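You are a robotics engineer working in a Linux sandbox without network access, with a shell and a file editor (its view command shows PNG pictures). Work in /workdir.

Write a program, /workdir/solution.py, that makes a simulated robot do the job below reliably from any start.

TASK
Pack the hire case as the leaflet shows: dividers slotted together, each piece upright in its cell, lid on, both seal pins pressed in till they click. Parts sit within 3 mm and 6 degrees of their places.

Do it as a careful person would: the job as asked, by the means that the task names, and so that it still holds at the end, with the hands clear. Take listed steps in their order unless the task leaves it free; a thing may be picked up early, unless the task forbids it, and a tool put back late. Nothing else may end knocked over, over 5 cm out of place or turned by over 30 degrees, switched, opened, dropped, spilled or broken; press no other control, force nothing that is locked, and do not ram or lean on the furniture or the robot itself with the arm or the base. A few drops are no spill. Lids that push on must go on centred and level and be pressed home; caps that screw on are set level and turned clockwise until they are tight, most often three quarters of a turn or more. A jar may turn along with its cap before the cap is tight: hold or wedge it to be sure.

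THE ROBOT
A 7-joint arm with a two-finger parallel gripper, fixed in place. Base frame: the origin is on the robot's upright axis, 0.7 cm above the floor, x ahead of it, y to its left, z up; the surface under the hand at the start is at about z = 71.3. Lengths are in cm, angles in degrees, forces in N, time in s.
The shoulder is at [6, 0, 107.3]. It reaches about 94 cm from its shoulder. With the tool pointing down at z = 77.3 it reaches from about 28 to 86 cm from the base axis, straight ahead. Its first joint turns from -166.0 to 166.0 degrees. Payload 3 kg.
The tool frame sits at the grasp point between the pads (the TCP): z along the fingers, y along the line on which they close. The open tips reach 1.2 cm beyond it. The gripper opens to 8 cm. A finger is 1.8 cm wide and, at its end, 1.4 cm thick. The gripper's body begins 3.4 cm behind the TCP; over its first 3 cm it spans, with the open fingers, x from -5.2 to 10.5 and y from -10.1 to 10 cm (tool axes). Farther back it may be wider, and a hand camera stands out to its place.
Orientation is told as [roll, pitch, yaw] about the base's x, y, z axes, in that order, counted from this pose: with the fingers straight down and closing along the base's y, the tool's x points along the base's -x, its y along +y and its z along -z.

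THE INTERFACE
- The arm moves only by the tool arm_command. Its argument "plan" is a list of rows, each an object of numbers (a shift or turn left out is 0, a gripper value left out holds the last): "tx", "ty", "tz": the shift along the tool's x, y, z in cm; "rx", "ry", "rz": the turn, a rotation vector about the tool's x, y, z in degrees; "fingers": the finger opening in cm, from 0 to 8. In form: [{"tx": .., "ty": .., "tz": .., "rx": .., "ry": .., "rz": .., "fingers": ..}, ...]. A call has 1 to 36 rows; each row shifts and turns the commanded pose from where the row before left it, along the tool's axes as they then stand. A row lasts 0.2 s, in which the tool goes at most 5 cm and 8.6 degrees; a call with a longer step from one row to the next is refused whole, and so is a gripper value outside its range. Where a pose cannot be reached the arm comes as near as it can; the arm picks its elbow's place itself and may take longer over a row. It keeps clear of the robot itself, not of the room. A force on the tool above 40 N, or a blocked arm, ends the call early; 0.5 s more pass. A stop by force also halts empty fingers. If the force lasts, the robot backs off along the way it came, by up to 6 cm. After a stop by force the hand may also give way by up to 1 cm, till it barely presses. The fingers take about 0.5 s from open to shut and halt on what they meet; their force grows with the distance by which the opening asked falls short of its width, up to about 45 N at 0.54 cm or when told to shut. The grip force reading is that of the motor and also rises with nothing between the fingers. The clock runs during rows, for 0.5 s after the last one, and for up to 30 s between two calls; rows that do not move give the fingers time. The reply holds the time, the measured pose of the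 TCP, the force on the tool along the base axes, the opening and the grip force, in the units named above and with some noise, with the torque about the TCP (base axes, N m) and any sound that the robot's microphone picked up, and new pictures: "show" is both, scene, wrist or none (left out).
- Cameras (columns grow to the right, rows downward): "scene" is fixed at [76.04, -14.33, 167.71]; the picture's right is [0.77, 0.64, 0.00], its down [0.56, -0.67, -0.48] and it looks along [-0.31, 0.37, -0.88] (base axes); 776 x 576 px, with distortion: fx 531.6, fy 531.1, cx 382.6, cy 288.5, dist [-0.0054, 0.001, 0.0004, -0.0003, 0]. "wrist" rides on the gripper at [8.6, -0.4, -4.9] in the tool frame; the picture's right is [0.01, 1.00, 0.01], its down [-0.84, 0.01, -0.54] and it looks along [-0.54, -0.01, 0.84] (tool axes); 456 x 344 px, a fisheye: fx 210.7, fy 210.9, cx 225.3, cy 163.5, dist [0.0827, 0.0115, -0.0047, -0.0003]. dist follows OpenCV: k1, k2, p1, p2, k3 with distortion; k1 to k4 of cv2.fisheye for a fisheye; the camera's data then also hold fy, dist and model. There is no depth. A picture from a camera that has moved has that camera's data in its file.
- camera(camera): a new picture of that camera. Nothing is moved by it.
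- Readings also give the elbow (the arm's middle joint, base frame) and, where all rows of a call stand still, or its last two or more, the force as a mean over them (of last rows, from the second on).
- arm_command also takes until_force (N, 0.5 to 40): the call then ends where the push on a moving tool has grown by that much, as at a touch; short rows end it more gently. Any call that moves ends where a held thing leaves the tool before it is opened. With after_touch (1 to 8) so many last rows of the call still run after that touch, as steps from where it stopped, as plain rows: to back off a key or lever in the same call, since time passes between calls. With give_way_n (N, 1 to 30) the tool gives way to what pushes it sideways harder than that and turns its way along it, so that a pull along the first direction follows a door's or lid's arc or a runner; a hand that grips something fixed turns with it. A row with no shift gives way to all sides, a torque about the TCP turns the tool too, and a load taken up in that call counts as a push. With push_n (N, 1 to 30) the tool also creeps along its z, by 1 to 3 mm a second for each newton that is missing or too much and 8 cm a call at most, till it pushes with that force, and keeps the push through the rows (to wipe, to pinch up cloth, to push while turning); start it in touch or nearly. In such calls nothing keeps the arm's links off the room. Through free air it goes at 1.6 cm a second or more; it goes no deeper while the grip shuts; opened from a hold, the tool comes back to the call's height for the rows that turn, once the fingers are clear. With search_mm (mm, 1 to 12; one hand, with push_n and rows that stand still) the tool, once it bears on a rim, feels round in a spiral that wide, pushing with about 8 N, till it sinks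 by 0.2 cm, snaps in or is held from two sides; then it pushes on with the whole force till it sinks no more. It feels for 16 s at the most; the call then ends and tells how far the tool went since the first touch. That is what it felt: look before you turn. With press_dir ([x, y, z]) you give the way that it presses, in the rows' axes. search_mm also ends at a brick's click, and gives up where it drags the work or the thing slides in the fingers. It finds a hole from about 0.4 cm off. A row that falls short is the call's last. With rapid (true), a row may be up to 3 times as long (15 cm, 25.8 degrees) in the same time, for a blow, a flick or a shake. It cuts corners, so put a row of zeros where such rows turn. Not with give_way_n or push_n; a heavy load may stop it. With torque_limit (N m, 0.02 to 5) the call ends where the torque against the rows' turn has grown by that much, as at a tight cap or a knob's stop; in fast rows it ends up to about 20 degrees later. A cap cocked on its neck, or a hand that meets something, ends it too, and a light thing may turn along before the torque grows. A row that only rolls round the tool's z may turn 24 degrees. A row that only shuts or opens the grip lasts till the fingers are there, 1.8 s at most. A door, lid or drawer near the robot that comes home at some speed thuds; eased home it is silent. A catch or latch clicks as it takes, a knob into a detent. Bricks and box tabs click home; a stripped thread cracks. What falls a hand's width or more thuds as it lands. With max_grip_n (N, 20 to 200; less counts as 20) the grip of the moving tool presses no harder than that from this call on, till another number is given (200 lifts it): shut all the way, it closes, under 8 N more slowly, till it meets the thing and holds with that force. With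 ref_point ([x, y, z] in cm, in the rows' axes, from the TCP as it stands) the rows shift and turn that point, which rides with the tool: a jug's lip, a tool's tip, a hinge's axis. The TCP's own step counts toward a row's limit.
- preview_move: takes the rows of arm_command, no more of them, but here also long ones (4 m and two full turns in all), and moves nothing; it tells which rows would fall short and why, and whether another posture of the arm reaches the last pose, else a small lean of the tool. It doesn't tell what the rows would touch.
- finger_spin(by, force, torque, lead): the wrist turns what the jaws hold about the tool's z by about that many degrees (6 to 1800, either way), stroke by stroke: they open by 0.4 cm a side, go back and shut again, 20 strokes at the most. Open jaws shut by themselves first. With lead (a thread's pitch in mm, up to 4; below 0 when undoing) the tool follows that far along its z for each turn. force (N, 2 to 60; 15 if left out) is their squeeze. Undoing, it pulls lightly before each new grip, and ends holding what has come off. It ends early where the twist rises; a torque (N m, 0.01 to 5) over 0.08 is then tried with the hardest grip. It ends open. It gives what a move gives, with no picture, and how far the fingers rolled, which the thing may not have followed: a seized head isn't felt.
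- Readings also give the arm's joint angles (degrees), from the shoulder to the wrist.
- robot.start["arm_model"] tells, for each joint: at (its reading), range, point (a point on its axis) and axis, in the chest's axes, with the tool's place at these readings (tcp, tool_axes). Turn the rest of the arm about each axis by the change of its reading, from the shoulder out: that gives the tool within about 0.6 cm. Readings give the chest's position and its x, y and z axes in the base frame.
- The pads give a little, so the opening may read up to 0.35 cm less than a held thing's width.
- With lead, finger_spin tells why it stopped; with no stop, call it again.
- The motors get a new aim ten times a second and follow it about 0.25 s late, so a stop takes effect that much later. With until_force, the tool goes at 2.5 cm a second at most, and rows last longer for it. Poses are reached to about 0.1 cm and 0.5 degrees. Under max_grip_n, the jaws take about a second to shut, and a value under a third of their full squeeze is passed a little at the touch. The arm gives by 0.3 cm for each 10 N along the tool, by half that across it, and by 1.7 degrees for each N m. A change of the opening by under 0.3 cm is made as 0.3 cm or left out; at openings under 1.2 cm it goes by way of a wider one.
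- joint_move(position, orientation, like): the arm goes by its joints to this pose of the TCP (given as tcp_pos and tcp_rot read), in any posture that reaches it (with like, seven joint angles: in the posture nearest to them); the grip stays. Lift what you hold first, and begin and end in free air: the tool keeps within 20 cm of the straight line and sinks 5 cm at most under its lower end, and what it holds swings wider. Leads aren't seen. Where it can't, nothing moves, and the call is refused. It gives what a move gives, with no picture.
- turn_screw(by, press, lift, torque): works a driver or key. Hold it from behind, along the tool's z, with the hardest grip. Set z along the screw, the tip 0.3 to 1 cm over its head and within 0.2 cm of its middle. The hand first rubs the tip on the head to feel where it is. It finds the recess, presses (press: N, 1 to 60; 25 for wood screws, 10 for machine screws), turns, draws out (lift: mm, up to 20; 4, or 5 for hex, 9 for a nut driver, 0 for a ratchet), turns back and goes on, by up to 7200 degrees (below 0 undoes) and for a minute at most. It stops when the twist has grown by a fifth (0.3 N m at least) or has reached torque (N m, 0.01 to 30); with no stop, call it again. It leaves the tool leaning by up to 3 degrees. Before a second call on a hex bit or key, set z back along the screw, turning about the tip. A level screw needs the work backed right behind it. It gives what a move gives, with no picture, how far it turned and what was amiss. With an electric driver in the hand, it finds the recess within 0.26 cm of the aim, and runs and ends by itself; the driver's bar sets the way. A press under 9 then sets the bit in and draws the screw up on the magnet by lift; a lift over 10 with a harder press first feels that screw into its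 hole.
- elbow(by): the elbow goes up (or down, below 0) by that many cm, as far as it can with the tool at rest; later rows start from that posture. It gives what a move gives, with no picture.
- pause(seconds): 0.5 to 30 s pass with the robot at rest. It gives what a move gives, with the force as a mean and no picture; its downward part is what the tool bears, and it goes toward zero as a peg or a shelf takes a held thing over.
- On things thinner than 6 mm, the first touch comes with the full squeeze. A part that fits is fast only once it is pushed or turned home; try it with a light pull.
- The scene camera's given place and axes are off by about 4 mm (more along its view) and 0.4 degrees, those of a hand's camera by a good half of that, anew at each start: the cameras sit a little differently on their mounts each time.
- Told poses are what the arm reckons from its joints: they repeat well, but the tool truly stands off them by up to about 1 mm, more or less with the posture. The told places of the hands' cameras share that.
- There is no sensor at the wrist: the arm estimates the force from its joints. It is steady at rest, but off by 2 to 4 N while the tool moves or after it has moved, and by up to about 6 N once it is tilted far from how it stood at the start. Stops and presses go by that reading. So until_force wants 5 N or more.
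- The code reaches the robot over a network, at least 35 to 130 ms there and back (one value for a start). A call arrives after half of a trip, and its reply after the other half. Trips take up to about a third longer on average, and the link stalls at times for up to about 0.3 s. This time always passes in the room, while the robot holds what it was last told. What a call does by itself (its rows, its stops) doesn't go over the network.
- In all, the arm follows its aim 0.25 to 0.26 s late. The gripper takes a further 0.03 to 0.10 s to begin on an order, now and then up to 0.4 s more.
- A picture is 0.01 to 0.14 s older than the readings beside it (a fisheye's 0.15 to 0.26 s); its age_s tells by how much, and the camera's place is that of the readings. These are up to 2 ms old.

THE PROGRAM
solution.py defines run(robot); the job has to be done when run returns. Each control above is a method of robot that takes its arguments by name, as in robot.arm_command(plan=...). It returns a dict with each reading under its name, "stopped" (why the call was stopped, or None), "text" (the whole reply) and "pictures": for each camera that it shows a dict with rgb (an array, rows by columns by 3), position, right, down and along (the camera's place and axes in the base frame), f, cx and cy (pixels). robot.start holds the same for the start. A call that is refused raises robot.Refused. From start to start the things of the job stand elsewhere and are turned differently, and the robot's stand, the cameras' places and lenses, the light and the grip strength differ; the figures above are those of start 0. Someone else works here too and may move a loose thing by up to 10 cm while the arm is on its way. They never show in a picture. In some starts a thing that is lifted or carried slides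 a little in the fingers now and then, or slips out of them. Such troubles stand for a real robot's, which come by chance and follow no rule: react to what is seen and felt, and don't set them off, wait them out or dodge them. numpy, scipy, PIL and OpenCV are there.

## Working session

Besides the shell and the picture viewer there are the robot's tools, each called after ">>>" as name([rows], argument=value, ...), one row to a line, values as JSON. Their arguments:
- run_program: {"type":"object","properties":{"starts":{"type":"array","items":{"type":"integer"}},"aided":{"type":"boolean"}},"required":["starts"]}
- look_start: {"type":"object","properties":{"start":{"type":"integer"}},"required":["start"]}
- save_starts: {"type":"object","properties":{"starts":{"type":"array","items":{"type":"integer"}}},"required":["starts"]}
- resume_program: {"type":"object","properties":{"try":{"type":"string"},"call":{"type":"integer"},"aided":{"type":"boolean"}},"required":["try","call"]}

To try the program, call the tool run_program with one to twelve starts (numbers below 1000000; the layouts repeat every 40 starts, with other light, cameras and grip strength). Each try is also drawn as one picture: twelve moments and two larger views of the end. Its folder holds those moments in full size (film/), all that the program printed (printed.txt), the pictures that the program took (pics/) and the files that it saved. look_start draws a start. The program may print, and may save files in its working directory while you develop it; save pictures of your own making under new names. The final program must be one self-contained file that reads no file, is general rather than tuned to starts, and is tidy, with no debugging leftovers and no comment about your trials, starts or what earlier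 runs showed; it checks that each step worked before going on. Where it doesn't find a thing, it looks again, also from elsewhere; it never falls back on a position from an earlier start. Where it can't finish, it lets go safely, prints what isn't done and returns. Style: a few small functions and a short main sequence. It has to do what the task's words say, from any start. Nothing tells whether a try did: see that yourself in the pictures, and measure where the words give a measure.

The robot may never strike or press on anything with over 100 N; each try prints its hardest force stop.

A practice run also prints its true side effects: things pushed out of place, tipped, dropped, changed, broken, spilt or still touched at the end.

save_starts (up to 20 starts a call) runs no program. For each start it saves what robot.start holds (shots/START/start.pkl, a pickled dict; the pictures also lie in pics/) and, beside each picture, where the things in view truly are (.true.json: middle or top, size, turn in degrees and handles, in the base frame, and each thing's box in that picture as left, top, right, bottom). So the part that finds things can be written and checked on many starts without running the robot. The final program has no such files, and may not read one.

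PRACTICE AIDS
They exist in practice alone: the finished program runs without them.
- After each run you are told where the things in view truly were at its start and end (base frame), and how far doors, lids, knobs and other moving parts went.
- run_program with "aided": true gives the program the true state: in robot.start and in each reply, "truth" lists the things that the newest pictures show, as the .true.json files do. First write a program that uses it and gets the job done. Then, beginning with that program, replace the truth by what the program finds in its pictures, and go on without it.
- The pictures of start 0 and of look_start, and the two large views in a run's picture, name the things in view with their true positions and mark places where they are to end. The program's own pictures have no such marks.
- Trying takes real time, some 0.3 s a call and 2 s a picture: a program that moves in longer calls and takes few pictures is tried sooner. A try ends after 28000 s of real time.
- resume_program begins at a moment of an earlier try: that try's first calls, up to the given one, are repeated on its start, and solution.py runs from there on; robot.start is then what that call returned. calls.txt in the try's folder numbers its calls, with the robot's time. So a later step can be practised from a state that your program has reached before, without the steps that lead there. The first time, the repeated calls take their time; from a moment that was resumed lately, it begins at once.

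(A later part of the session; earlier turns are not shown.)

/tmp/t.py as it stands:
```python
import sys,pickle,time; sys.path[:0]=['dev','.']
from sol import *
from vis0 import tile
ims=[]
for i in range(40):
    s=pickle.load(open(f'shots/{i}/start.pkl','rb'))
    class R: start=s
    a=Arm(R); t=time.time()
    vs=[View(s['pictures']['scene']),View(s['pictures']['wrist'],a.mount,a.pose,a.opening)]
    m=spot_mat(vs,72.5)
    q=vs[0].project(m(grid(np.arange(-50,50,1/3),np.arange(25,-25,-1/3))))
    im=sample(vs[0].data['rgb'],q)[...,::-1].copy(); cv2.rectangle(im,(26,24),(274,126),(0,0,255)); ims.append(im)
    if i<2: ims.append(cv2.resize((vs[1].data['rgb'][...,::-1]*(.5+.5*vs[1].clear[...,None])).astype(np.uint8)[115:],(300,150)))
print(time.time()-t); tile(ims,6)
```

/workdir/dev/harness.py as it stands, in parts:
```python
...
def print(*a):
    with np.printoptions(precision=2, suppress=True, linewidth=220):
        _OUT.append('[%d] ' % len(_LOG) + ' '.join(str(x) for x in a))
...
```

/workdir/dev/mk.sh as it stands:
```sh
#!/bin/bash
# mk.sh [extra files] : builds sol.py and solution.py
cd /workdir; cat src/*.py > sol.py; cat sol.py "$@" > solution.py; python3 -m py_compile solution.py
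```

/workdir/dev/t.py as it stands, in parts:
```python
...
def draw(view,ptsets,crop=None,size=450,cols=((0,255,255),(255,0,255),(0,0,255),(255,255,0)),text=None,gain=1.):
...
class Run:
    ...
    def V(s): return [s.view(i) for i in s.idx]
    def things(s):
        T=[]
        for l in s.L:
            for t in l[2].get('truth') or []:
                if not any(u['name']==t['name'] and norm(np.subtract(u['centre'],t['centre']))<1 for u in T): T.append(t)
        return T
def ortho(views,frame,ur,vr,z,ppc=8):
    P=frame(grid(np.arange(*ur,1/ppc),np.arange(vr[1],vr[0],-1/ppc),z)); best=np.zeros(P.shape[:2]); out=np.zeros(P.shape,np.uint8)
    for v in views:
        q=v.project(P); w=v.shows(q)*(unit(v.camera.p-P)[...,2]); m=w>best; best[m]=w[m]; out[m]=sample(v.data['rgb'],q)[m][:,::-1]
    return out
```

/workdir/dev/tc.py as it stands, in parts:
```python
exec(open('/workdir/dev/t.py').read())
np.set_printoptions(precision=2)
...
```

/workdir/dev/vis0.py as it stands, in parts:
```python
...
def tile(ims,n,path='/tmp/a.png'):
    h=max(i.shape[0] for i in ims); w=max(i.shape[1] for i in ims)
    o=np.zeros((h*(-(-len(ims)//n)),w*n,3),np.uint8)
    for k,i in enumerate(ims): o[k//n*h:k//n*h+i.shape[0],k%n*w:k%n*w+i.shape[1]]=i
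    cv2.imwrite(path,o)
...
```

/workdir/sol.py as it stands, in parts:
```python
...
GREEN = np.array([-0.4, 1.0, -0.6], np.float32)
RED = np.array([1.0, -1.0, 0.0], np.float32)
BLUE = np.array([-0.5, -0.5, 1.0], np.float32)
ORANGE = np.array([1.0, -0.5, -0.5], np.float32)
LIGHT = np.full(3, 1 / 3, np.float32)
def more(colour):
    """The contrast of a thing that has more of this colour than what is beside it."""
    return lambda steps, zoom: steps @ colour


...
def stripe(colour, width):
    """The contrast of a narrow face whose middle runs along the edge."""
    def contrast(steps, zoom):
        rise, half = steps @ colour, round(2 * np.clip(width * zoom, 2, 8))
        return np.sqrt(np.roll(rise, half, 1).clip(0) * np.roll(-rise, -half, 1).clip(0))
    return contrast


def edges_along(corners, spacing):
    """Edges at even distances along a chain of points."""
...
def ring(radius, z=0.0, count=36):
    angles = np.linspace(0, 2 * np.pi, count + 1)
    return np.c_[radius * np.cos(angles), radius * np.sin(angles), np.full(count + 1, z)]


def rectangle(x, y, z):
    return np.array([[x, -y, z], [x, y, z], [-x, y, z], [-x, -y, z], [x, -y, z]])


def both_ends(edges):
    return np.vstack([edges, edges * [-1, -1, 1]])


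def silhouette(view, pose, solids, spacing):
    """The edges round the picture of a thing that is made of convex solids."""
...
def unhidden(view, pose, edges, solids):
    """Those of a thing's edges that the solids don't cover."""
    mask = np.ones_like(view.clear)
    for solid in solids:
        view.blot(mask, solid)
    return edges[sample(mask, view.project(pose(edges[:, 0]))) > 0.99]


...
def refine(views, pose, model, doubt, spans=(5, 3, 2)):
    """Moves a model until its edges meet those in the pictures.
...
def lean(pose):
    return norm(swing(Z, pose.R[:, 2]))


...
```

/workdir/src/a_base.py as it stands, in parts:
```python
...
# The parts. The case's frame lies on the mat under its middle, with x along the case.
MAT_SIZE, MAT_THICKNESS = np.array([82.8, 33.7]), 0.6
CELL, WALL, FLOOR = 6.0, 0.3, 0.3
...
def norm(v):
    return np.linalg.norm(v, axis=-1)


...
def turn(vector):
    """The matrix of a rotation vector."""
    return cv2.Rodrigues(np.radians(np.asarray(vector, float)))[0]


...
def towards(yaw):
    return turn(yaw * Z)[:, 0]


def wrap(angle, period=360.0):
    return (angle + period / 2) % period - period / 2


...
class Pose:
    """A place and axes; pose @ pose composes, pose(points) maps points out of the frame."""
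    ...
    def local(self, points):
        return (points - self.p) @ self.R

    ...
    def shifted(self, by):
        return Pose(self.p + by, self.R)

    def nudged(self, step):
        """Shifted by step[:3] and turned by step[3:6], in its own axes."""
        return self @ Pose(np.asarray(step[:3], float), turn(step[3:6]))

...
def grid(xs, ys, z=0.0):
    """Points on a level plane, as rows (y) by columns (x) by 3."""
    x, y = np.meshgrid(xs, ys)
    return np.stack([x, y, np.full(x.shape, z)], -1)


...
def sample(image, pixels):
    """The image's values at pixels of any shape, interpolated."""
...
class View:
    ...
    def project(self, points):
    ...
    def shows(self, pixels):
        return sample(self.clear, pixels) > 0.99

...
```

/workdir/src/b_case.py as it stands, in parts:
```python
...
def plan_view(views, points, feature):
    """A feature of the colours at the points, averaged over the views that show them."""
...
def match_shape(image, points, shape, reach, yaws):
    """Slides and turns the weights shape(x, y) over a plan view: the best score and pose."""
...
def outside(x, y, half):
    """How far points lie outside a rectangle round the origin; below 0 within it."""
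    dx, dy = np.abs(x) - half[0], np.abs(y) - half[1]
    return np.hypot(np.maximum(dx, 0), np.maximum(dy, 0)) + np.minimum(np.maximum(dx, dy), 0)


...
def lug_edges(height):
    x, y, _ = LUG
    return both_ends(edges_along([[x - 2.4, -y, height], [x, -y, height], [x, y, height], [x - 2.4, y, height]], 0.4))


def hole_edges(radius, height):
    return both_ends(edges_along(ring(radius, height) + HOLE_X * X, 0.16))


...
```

View /tmp/a.png

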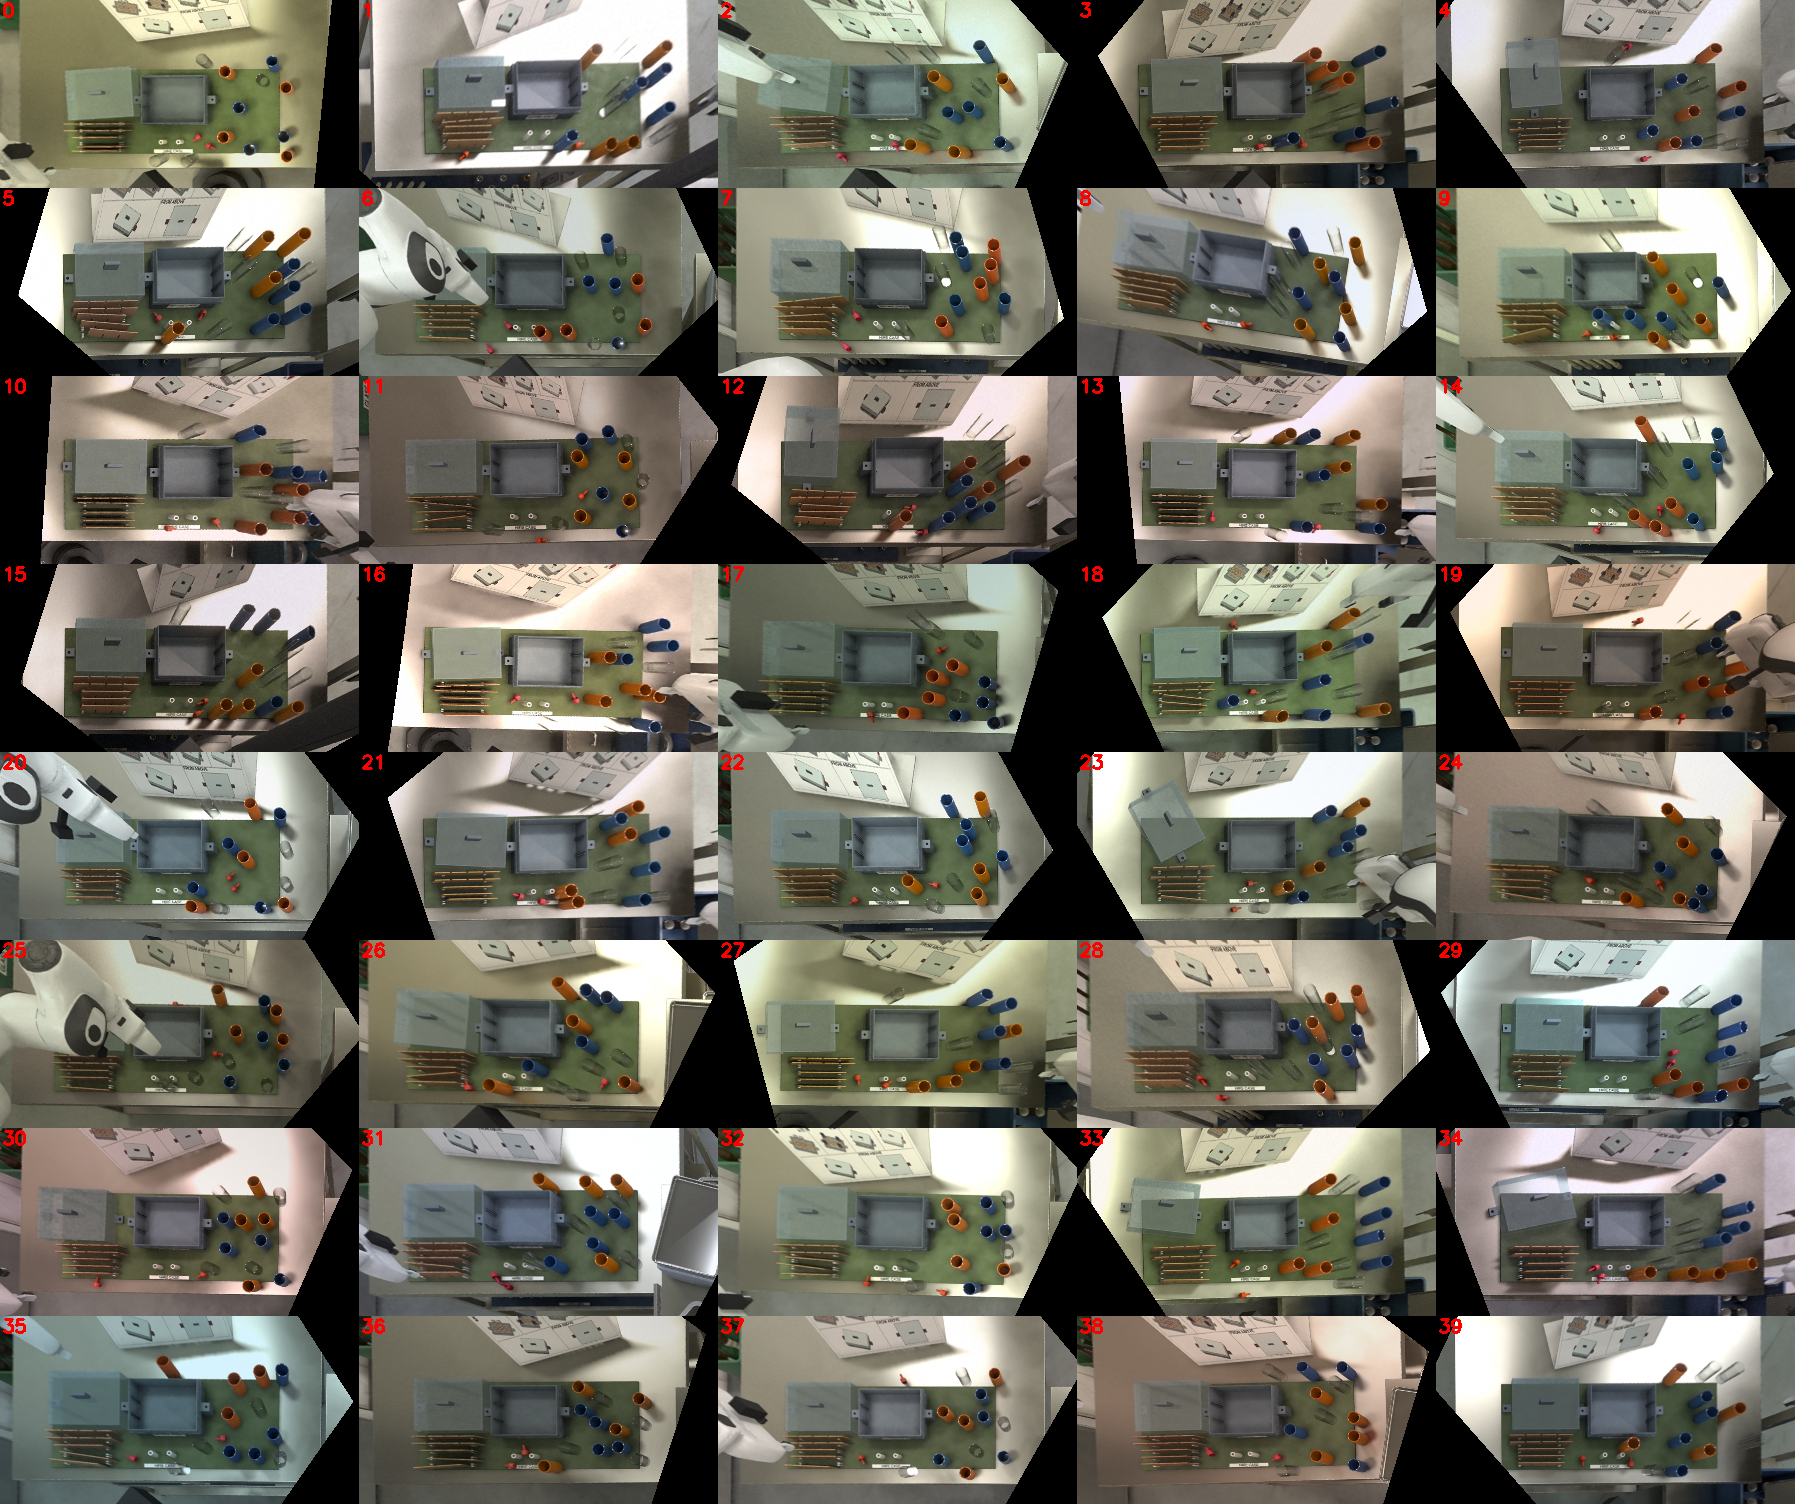

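```bash
cd /workdir && sed -i 's/np.array(\[82.8, 33.7\])/np.array([84.8, 33.6])/' src/a_base.py && cat >> src/b_case.py <<'E'


def fit_mat(views, pose, scale):
    edges = edges_along(rectangle(*scale * MAT_SIZE / 2, 0), 1.5)
    return refine(views, pose, lambda *_: [(edges, more(GREEN))], (4, 2, 0, 0, 0, 3), (30, 15, 6, 3)).pose


LEAFLET_SIZE, LEAFLET_SLOPE = (42.0, 31.0), 58.0


def find_leaflet(views, mat):
    """The sloping plane behind the mat on which the print is the same in all pictures."""
    greys = [view.colour @ LIGHT for view in views]
    prints = [np.tanh(10 * (cv2.GaussianBlur(grey, (0, 0), 2) - cv2.GaussianBlur(grey, (0, 0), 6))) for grey in greys]
    xs = np.arange(-45, 45.0)

    def agreement(y, yaw):
        plane = mat.nudged([0, y, -MAT_THICKNESS, 0, 0, yaw]).nudged([0, 0, 0, LEAFLET_SLOPE, 0, 0])
        pixels = [view.project(plane(grid(xs, np.arange(1, 25.0)))) for view in views]
        values = np.array([sample(ink, at) * view.shows(at) for view, ink, at in zip(views, prints, pixels)])
        alike = np.mean(values.sum(0) ** 2 - np.sum(values ** 2, 0), 0)
        alike = ndimage.uniform_filter1d(alike, int(LEAFLET_SIZE[0]), mode="constant")
        return alike.max(), y, yaw, plane.nudged([xs[alike.argmax()], 0, 0, 0, 0, 0])

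    _, y, yaw, _ = max(agreement(y, yaw) for y in np.arange(17, 42, 1.5) for yaw in range(-32, 33, 4))
    return max(agreement(y + dy, yaw + by) for dy in (-1, -0.5, 0, 0.5, 1) for by in (-3, -1.5, 0, 1.5, 3))[-1]
E
cat > src/d_parts.py <<'E'


# ---------------------------------------------------------------- finding dividers, lid and pins

LONG, SHORT, DIVIDER_HEIGHT = 23.4, 17.4, 3.85
LID = np.array([12.62, 9.6, 3.75])
HANDLE = np.array([2.55, 0.6, 5.95])
TAB_THICKNESS, TAB_HOLE_RADIUS = 0.6, 0.5
HEAD_RADIUS, HEAD_HEIGHT, SHANK_RADIUS, SHANK_LENGTH = 1.03, 1.55, 0.39, 2.3


@dataclass(eq=False)
class Divider:
    length: float
    pose: Pose          # at the middle of its lower edge, with x along it
    support: float = 1.0


def divider_model(length, scale):
    x, z = scale * length / 2, scale * DIVIDER_HEIGHT
    top = edges_along([[-x, 0, z], [x, 0, z]], 0.5)
    ends = both_ends(edges_along([[x, -0.06, z], [x, 0.06, z]], 0.04))
    return lambda view, pose: [(top, stripe(LIGHT + ORANGE / 3, WALL)), (ends, more(LIGHT + ORANGE))]


def edge_streaks(views, points):
    """A plan view of the thin, bright, brown lines that most pictures agree on."""
    layers = []
    for view in views:
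        pixels = view.project(points)
        image = sample(view.colour, pixels) @ (LIGHT + ORANGE)
        streaks = cv2.morphologyEx(cv2.blur(image, (2, 2), anchor=(0, 0)), cv2.MORPH_TOPHAT, np.ones((9, 9)))
        layers.append(np.ma.masked_where(~view.shows(pixels), np.tanh(streaks / 0.6)))
    return np.float32(np.exp(np.ma.mean(np.ma.log(np.ma.stack(layers) + 0.05), 0)).filled(0))


def find_dividers(views, area, scale):
    """The dividers that stand on edge within about 20 cm of a pose, by their top edges."""
    points = area(grid(np.arange(-24, 24, 0.1), np.arange(-17, 17, 0.1), scale * DIVIDER_HEIGHT))
    image = edge_streaks(views, points)
    bright = points[(image > 0.3) & (image > cv2.blur(image, (7, 7)) + 0.1)]
    dividers = []
    for _ in range(8):
        line = best_line(bright, area)
        x, y, _ = line.local(bright).T
        run = np.sort(x[np.abs(y) < 0.2])
        run = max(np.split(run, np.nonzero(np.diff(run) > 1.3)[0] + 1), key=len)
        bright = bright[np.abs(y) > 0.4]
        if len(run) > 80 and np.ptp(run) > 0.7 * SHORT:
            length = min((LONG, SHORT), key=lambda size: abs(scale * size - np.ptp(run)))
            pose = line.nudged([(run[0] + run[-1]) / 2, 0, 0, 0, 0, 0])
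            fit = refine(views, pose, divider_model(length, scale), (1, 0.2, 0, 0, 0, 1), (4, 2))
            dividers.append(Divider(length, fit.pose, fit.support))
    return [divider for divider in dividers if divider.support > 0.6]


def best_line(points, area):
    """The level line with the most points on it, as a pose."""
    bins = np.arange(-30, 30, 0.1)
    frames = [area.nudged([0, 0, 0, 0, 0, yaw]) for yaw in np.arange(-90, 90, 0.5)]
    votes = np.array([np.histogram(frame.local(points)[:, 1], len(bins), (-30.05, 29.95))[0] for frame in frames])
    row, column = np.unravel_index(ndimage.gaussian_filter1d(votes * 1.0, 1).argmax(), votes.shape)
    return frames[row].nudged([0, bins[column], 0, 0, 0, 0])


def lid_model(scale):
    top = scale * edges_along(rectangle(*LID), 1.0)
    tabs = scale * np.vstack([lug_edges(TAB_THICKNESS), hole_edges(TAB_HOLE_RADIUS, TAB_THICKNESS)[:, ::-1]])
    handle = scale * np.vstack([rectangle(*HANDLE), rectangle(*HANDLE[:2], LID[2] + 0.1)])

    def model(view, pose):
        return [(top, differs), (silhouette(view, pose, [handle], 0.35), differs),
                (unhidden(view, pose, tabs, [pose(scale * rectangle(*LID))]), more(LIGHT + BLUE))]
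    return model


def edginess(views, points):
    """A plan view of the edges that the pictures agree on."""
    def feature(colours, shown):
        smooth = cv2.GaussianBlur(colours, (0, 0), 0.8)
        return np.tanh(norm(np.hypot(*np.gradient(smooth, axis=(0, 1)))) / 0.06)
    return plan_view(views, points, feature)


def find_lid(views, area, scale):
    """The lid within about 15 cm of a pose: a plain rectangle with the handle in its middle."""
    def shape(x, y):
        out, handle = outside(x, y, scale * LID), outside(x, y, scale * HANDLE)
        return np.select([handle < 0.3, handle < 1, out < -0.6, out < 0.3], [3.0, 0.0, -0.25, 1.0])

    points = area.p + grid(*[np.arange(-26, 26, 0.25)] * 2, scale * LID[2])
    pose = match_shape(edginess(views, points), points, shape, 17, np.arange(0, 180, 2))[1]
    return refine(views, pose.shifted(-scale * LID[2] * Z), lid_model(scale), (0.5, 0.5, 0.2, 1, 1, 2), (6, 4, 2, 2))


def pin_solids(scale):
    """The pin's frame lies under its head, with z away from its tip."""
    head = [ring(HEAD_RADIUS), ring(HEAD_RADIUS, HEAD_HEIGHT - 0.24), ring(HEAD_RADIUS - 0.24, HEAD_HEIGHT)]
    shank = [ring(SHANK_RADIUS), ring(SHANK_RADIUS, 0.28 - SHANK_LENGTH), ring(0.2, -SHANK_LENGTH)]
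    return [scale * np.vstack(head), scale * np.vstack(shank)]


def pin_model(scale):
    return lambda view, pose: [(silhouette(view, pose, pin_solids(scale), 0.2), more(RED))]


def lying(point, yaw):
    """The pose of a round thing on its side: z towards the yaw, x up."""
    return Pose(point, turn(yaw * Z) @ np.array([Z, -Y, X]).T)


def red_spots(views, points):
    """The points of a level grid at which the pictures agree on something red, reddest first."""
    def redness(colours, shown):
        return np.clip(colours @ RED - np.median(colours[shown] @ RED) - 0.15, 0, 0.6)

    image = cv2.GaussianBlur(plan_view(views, points, redness), (0, 0), 1.2)
    peaks = (image == ndimage.maximum_filter(image, 7)) & (image > 0.15)
    return points[peaks][np.argsort(-image[peaks])]


def fit_pin(views, head, scale):
    """The best fit of a lying pin with its head near the point."""
    guesses = [lying(head - 0.6 * towards(yaw), yaw) for yaw in range(0, 360, 30)]
    fits = [refine(views, guess, pin_model(scale), (0.3, 0.6, 0.6, 20), (6, 4, 2)) for guess in guesses]
    return max(fits, key=lambda fit: fit.support)
E
dev/mk.sh; cat > dev/tp.py <<'E'
exec(open('/workdir/dev/t.py').read())
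np.set_printoptions(precision=2)
ims=[]
for p in sys.argv[1:]:
  for path in sorted(glob.glob('runs/'+p)):
    r=Run(path[5:]); V=r.V; T=r.things(); s=r.scale; t0=time.time()
    D=find_dividers(V[13:16],r.case.nudged([-30,-14,0,0,0,0]),s); out=[]
    for d in D:
        m=d.pose([0,0,1.93*s]); t=min(T,key=lambda t:norm(m-t['centre'])); e=d.pose.R.T@(m-t['centre'])
        out.append('%s%s %s %.1f su%.2f'%(t['name'][0],'L' if d.length==LONG else 'S',e[:2],wrap(d.pose.yaw-t['yaw'],180),d.support))
    print(r.k,'%.1fs'%(time.time()-t0),' | '.join(out)); t0=time.time()
    mat=fit_mat(V[1:6],r.case.nudged([0,-4,0,0,0,0]),s)
    lf=find_leaflet([r.view(0,'scene')]+V[1:6],mat); t1=time.time()
    vs=[V[1]]+V[12:15]; f=find_lid(vs,r.case.nudged([-30,4,0,0,0,0]),s); t2=time.time()
    print('    mat',r.case.local(mat.p)/s,'leaf',r.case.local(lf.p),'%.1fs'%(t1-t0),'lid',r.case.local(f.pose.p),round(lean(f.pose),1),round(f.support,2),'%.1fs'%(t2-t1))
    ims+=[draw(V[13],[f.pose(e[:,0]) for e,c in lid_model(s)(V[13],f.pose)],True,400),draw(V[1],[lf(edges_along(rectangle(21,15.5,0)+15.5*Y,.3)[:,0])],True,400)]
tile(ims[::2]+ims[1::2],4)
E
python3 dev/tp.py '010*'
```

```text
0 0.3s lL [-0.05 -0.03] -0.1 su0.93 | lL [-0.05  0.01] -0.1 su0.93 | sS [-0.01  0.01] -0.3 su0.97 | sS [ 0.01 -0.02] -0.1 su0.99
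    mat [-2.58 -4.3   0.  ] leaf [ 5.44 23.96 -0.6 ] 0.5s lid [-27.7    2.57  -0.14] 0.2 0.9 0.3s
1 0.2s lL [-0.01  0.01] 0.5 su0.95 | lL [-0.06  0.03] -0.4 su0.95 | sS [-0.04  0.  ] 0.4 su1.00 | sS [-0.    0.03] 0.5 su0.99
    mat [-2.77 -4.38  0.  ] leaf [-1.67 15.4  -0.6 ] 0.4s lid [-27.64   2.51  -0.15] 0.1 0.72 0.3s
2 0.3s lL [-0.03  0.06] -0.1 su0.92 | sS [-0.03  0.04] -0.3 su0.97 | sS [0.03 0.06] -0.1 su0.99 | lL [-0.01 -0.01] -0.2 su0.84 | sS [0.02 0.07] -0.2 su0.75
    mat [-2.86 -4.35  0.  ] leaf [-1.83 19.65 -0.6 ] 0.4s lid [-32.99   3.87  -0.06] 0.7 0.84 0.3s
3 0.2s lL [ 0.09 -0.03] -0.2 su0.93 | lL [ 0.06 -0.04] -0.1 su0.92 | sS [0.09 0.05] -0.2 su1.00 | sS [0.05 0.04] -0.2 su1.00
    mat [-2.58 -4.36  0.  ] leaf [-12.54  16.35  -0.6 ] 0.4s lid [-30.03   2.53  -0.1 ] 0.5 0.75 0.3s
4 0.2s lL [-0.03 -0.09] -0.0 su0.82 | sS [-0.03 -0.  ] 0.3 su1.00 | sS [-0.07 -0.05] 0.4 su0.86 | lL [ 0.02 -0.03] 0.2 su0.64
    mat [-2.88 -4.44  0.  ] leaf [ 4.65 16.1  -0.6 ] 0.4s lid [-31.73   8.06  -0.11] 0.6 0.82 0.3s
5 0.2s lL [-0.01 -0.11] -0.0 su0.65 | lL [-0.03 -0.09] -0.0 su0.70 | sS [-0.09 -0.07] 0.0 su0.86 | sS [-0.   -0.02] -0.1 su0.74
    mat [-2.87 -4.35  0.  ] leaf [ 7.92 13.01 -0.6 ] 0.4s lid [-28.76   2.65  -0.15] 0.3 0.74 0.3s
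6 0.2s lL [-0.   -0.11] 0.3 su0.89 | lL [ 0.   -0.14] 0.3 su0.77 | sS [ 0.04 -0.07] 0.3 su0.99 | sS [ 0.05 -0.04] 0.3 su1.00
    mat [-2.66 -4.36  0.  ] leaf [ 0.17 16.74 -0.6 ] 0.4s lid [-29.48   2.69  -0.2 ] 0.4 0.84 0.3s
7 0.2s lL [-0.05  0.01] 0.5 su0.96 | lL [-0.14 -0.02] -0.0 su0.95 | sS [-0.03 -0.06] 0.5 su1.00 | sS [-0.01 -0.08] 0.4 su0.99
    mat [-2.78 -4.39  0.  ] leaf [12.46  2.02 -0.6 ] 0.4s lid [-30.81   3.36  -0.12] 0.3 0.77 0.3s
```

View /tmp/a.png

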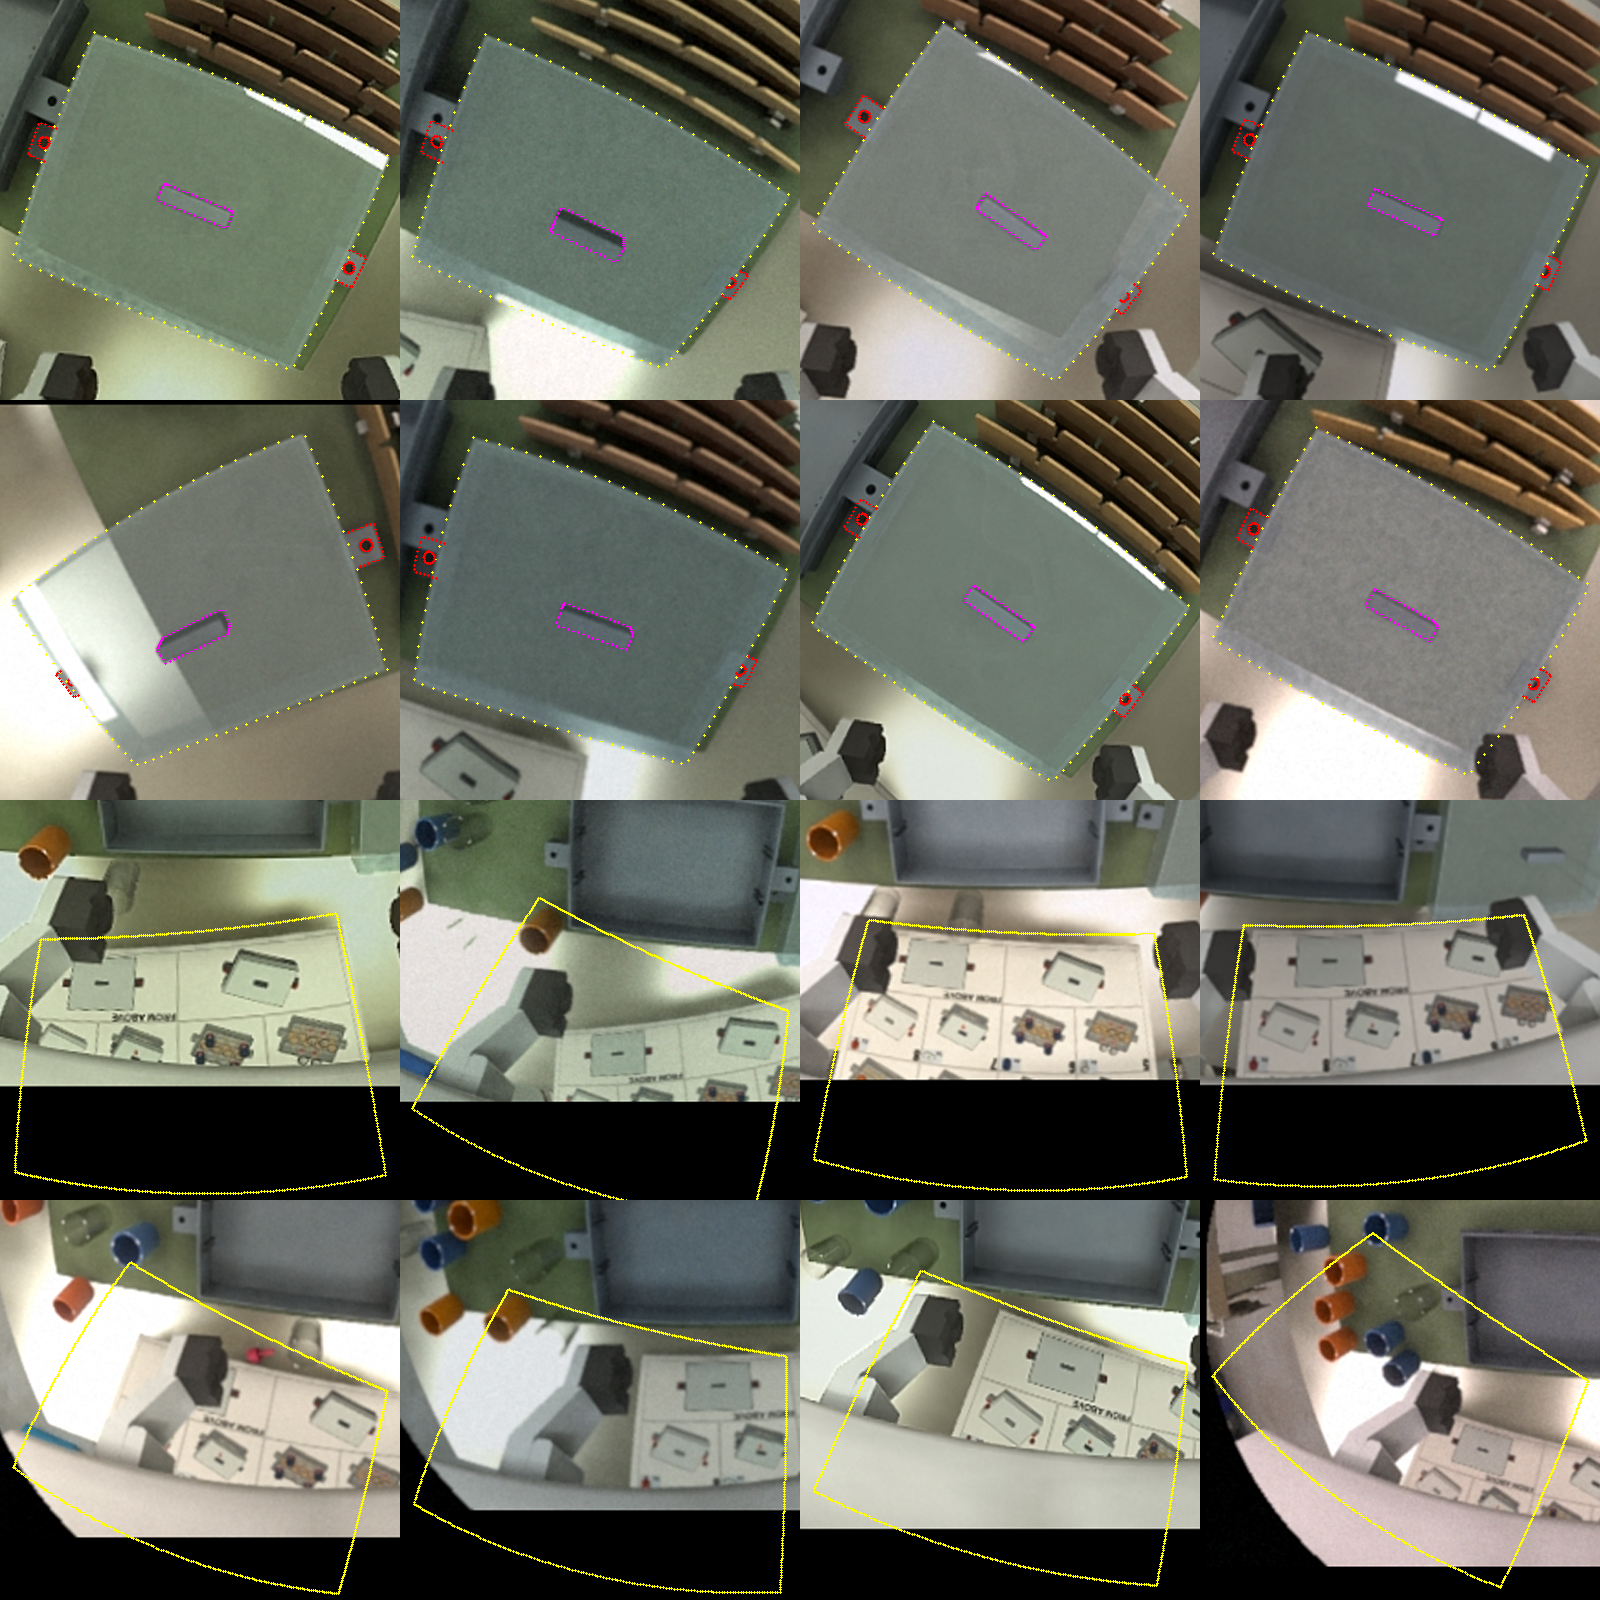

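```bash
cd /workdir && python3 - <<'E'
exec(open('/workdir/dev/t.py').read())
ims=[]
for k in (4,5):
    r=Run('010_start%d'%k); V=r.V; s=r.scale; A=r.case.nudged([-30,-14,0,0,0,0])
    P=A(grid(np.arange(-15,15,.1),np.arange(9,-9,-.1),3.85*s))
    ims+=[ortho([v],A,(-15,15),(-9,9),3.85*s,15) for v in V[13:16]]+[cv2.resize(np.uint8(edge_streaks(V[13:16],P)*240)[...,None].repeat(3,2),None,fx=1.5,fy=1.5)]
tile(ims,4)
E
```

```text
(no output)
```

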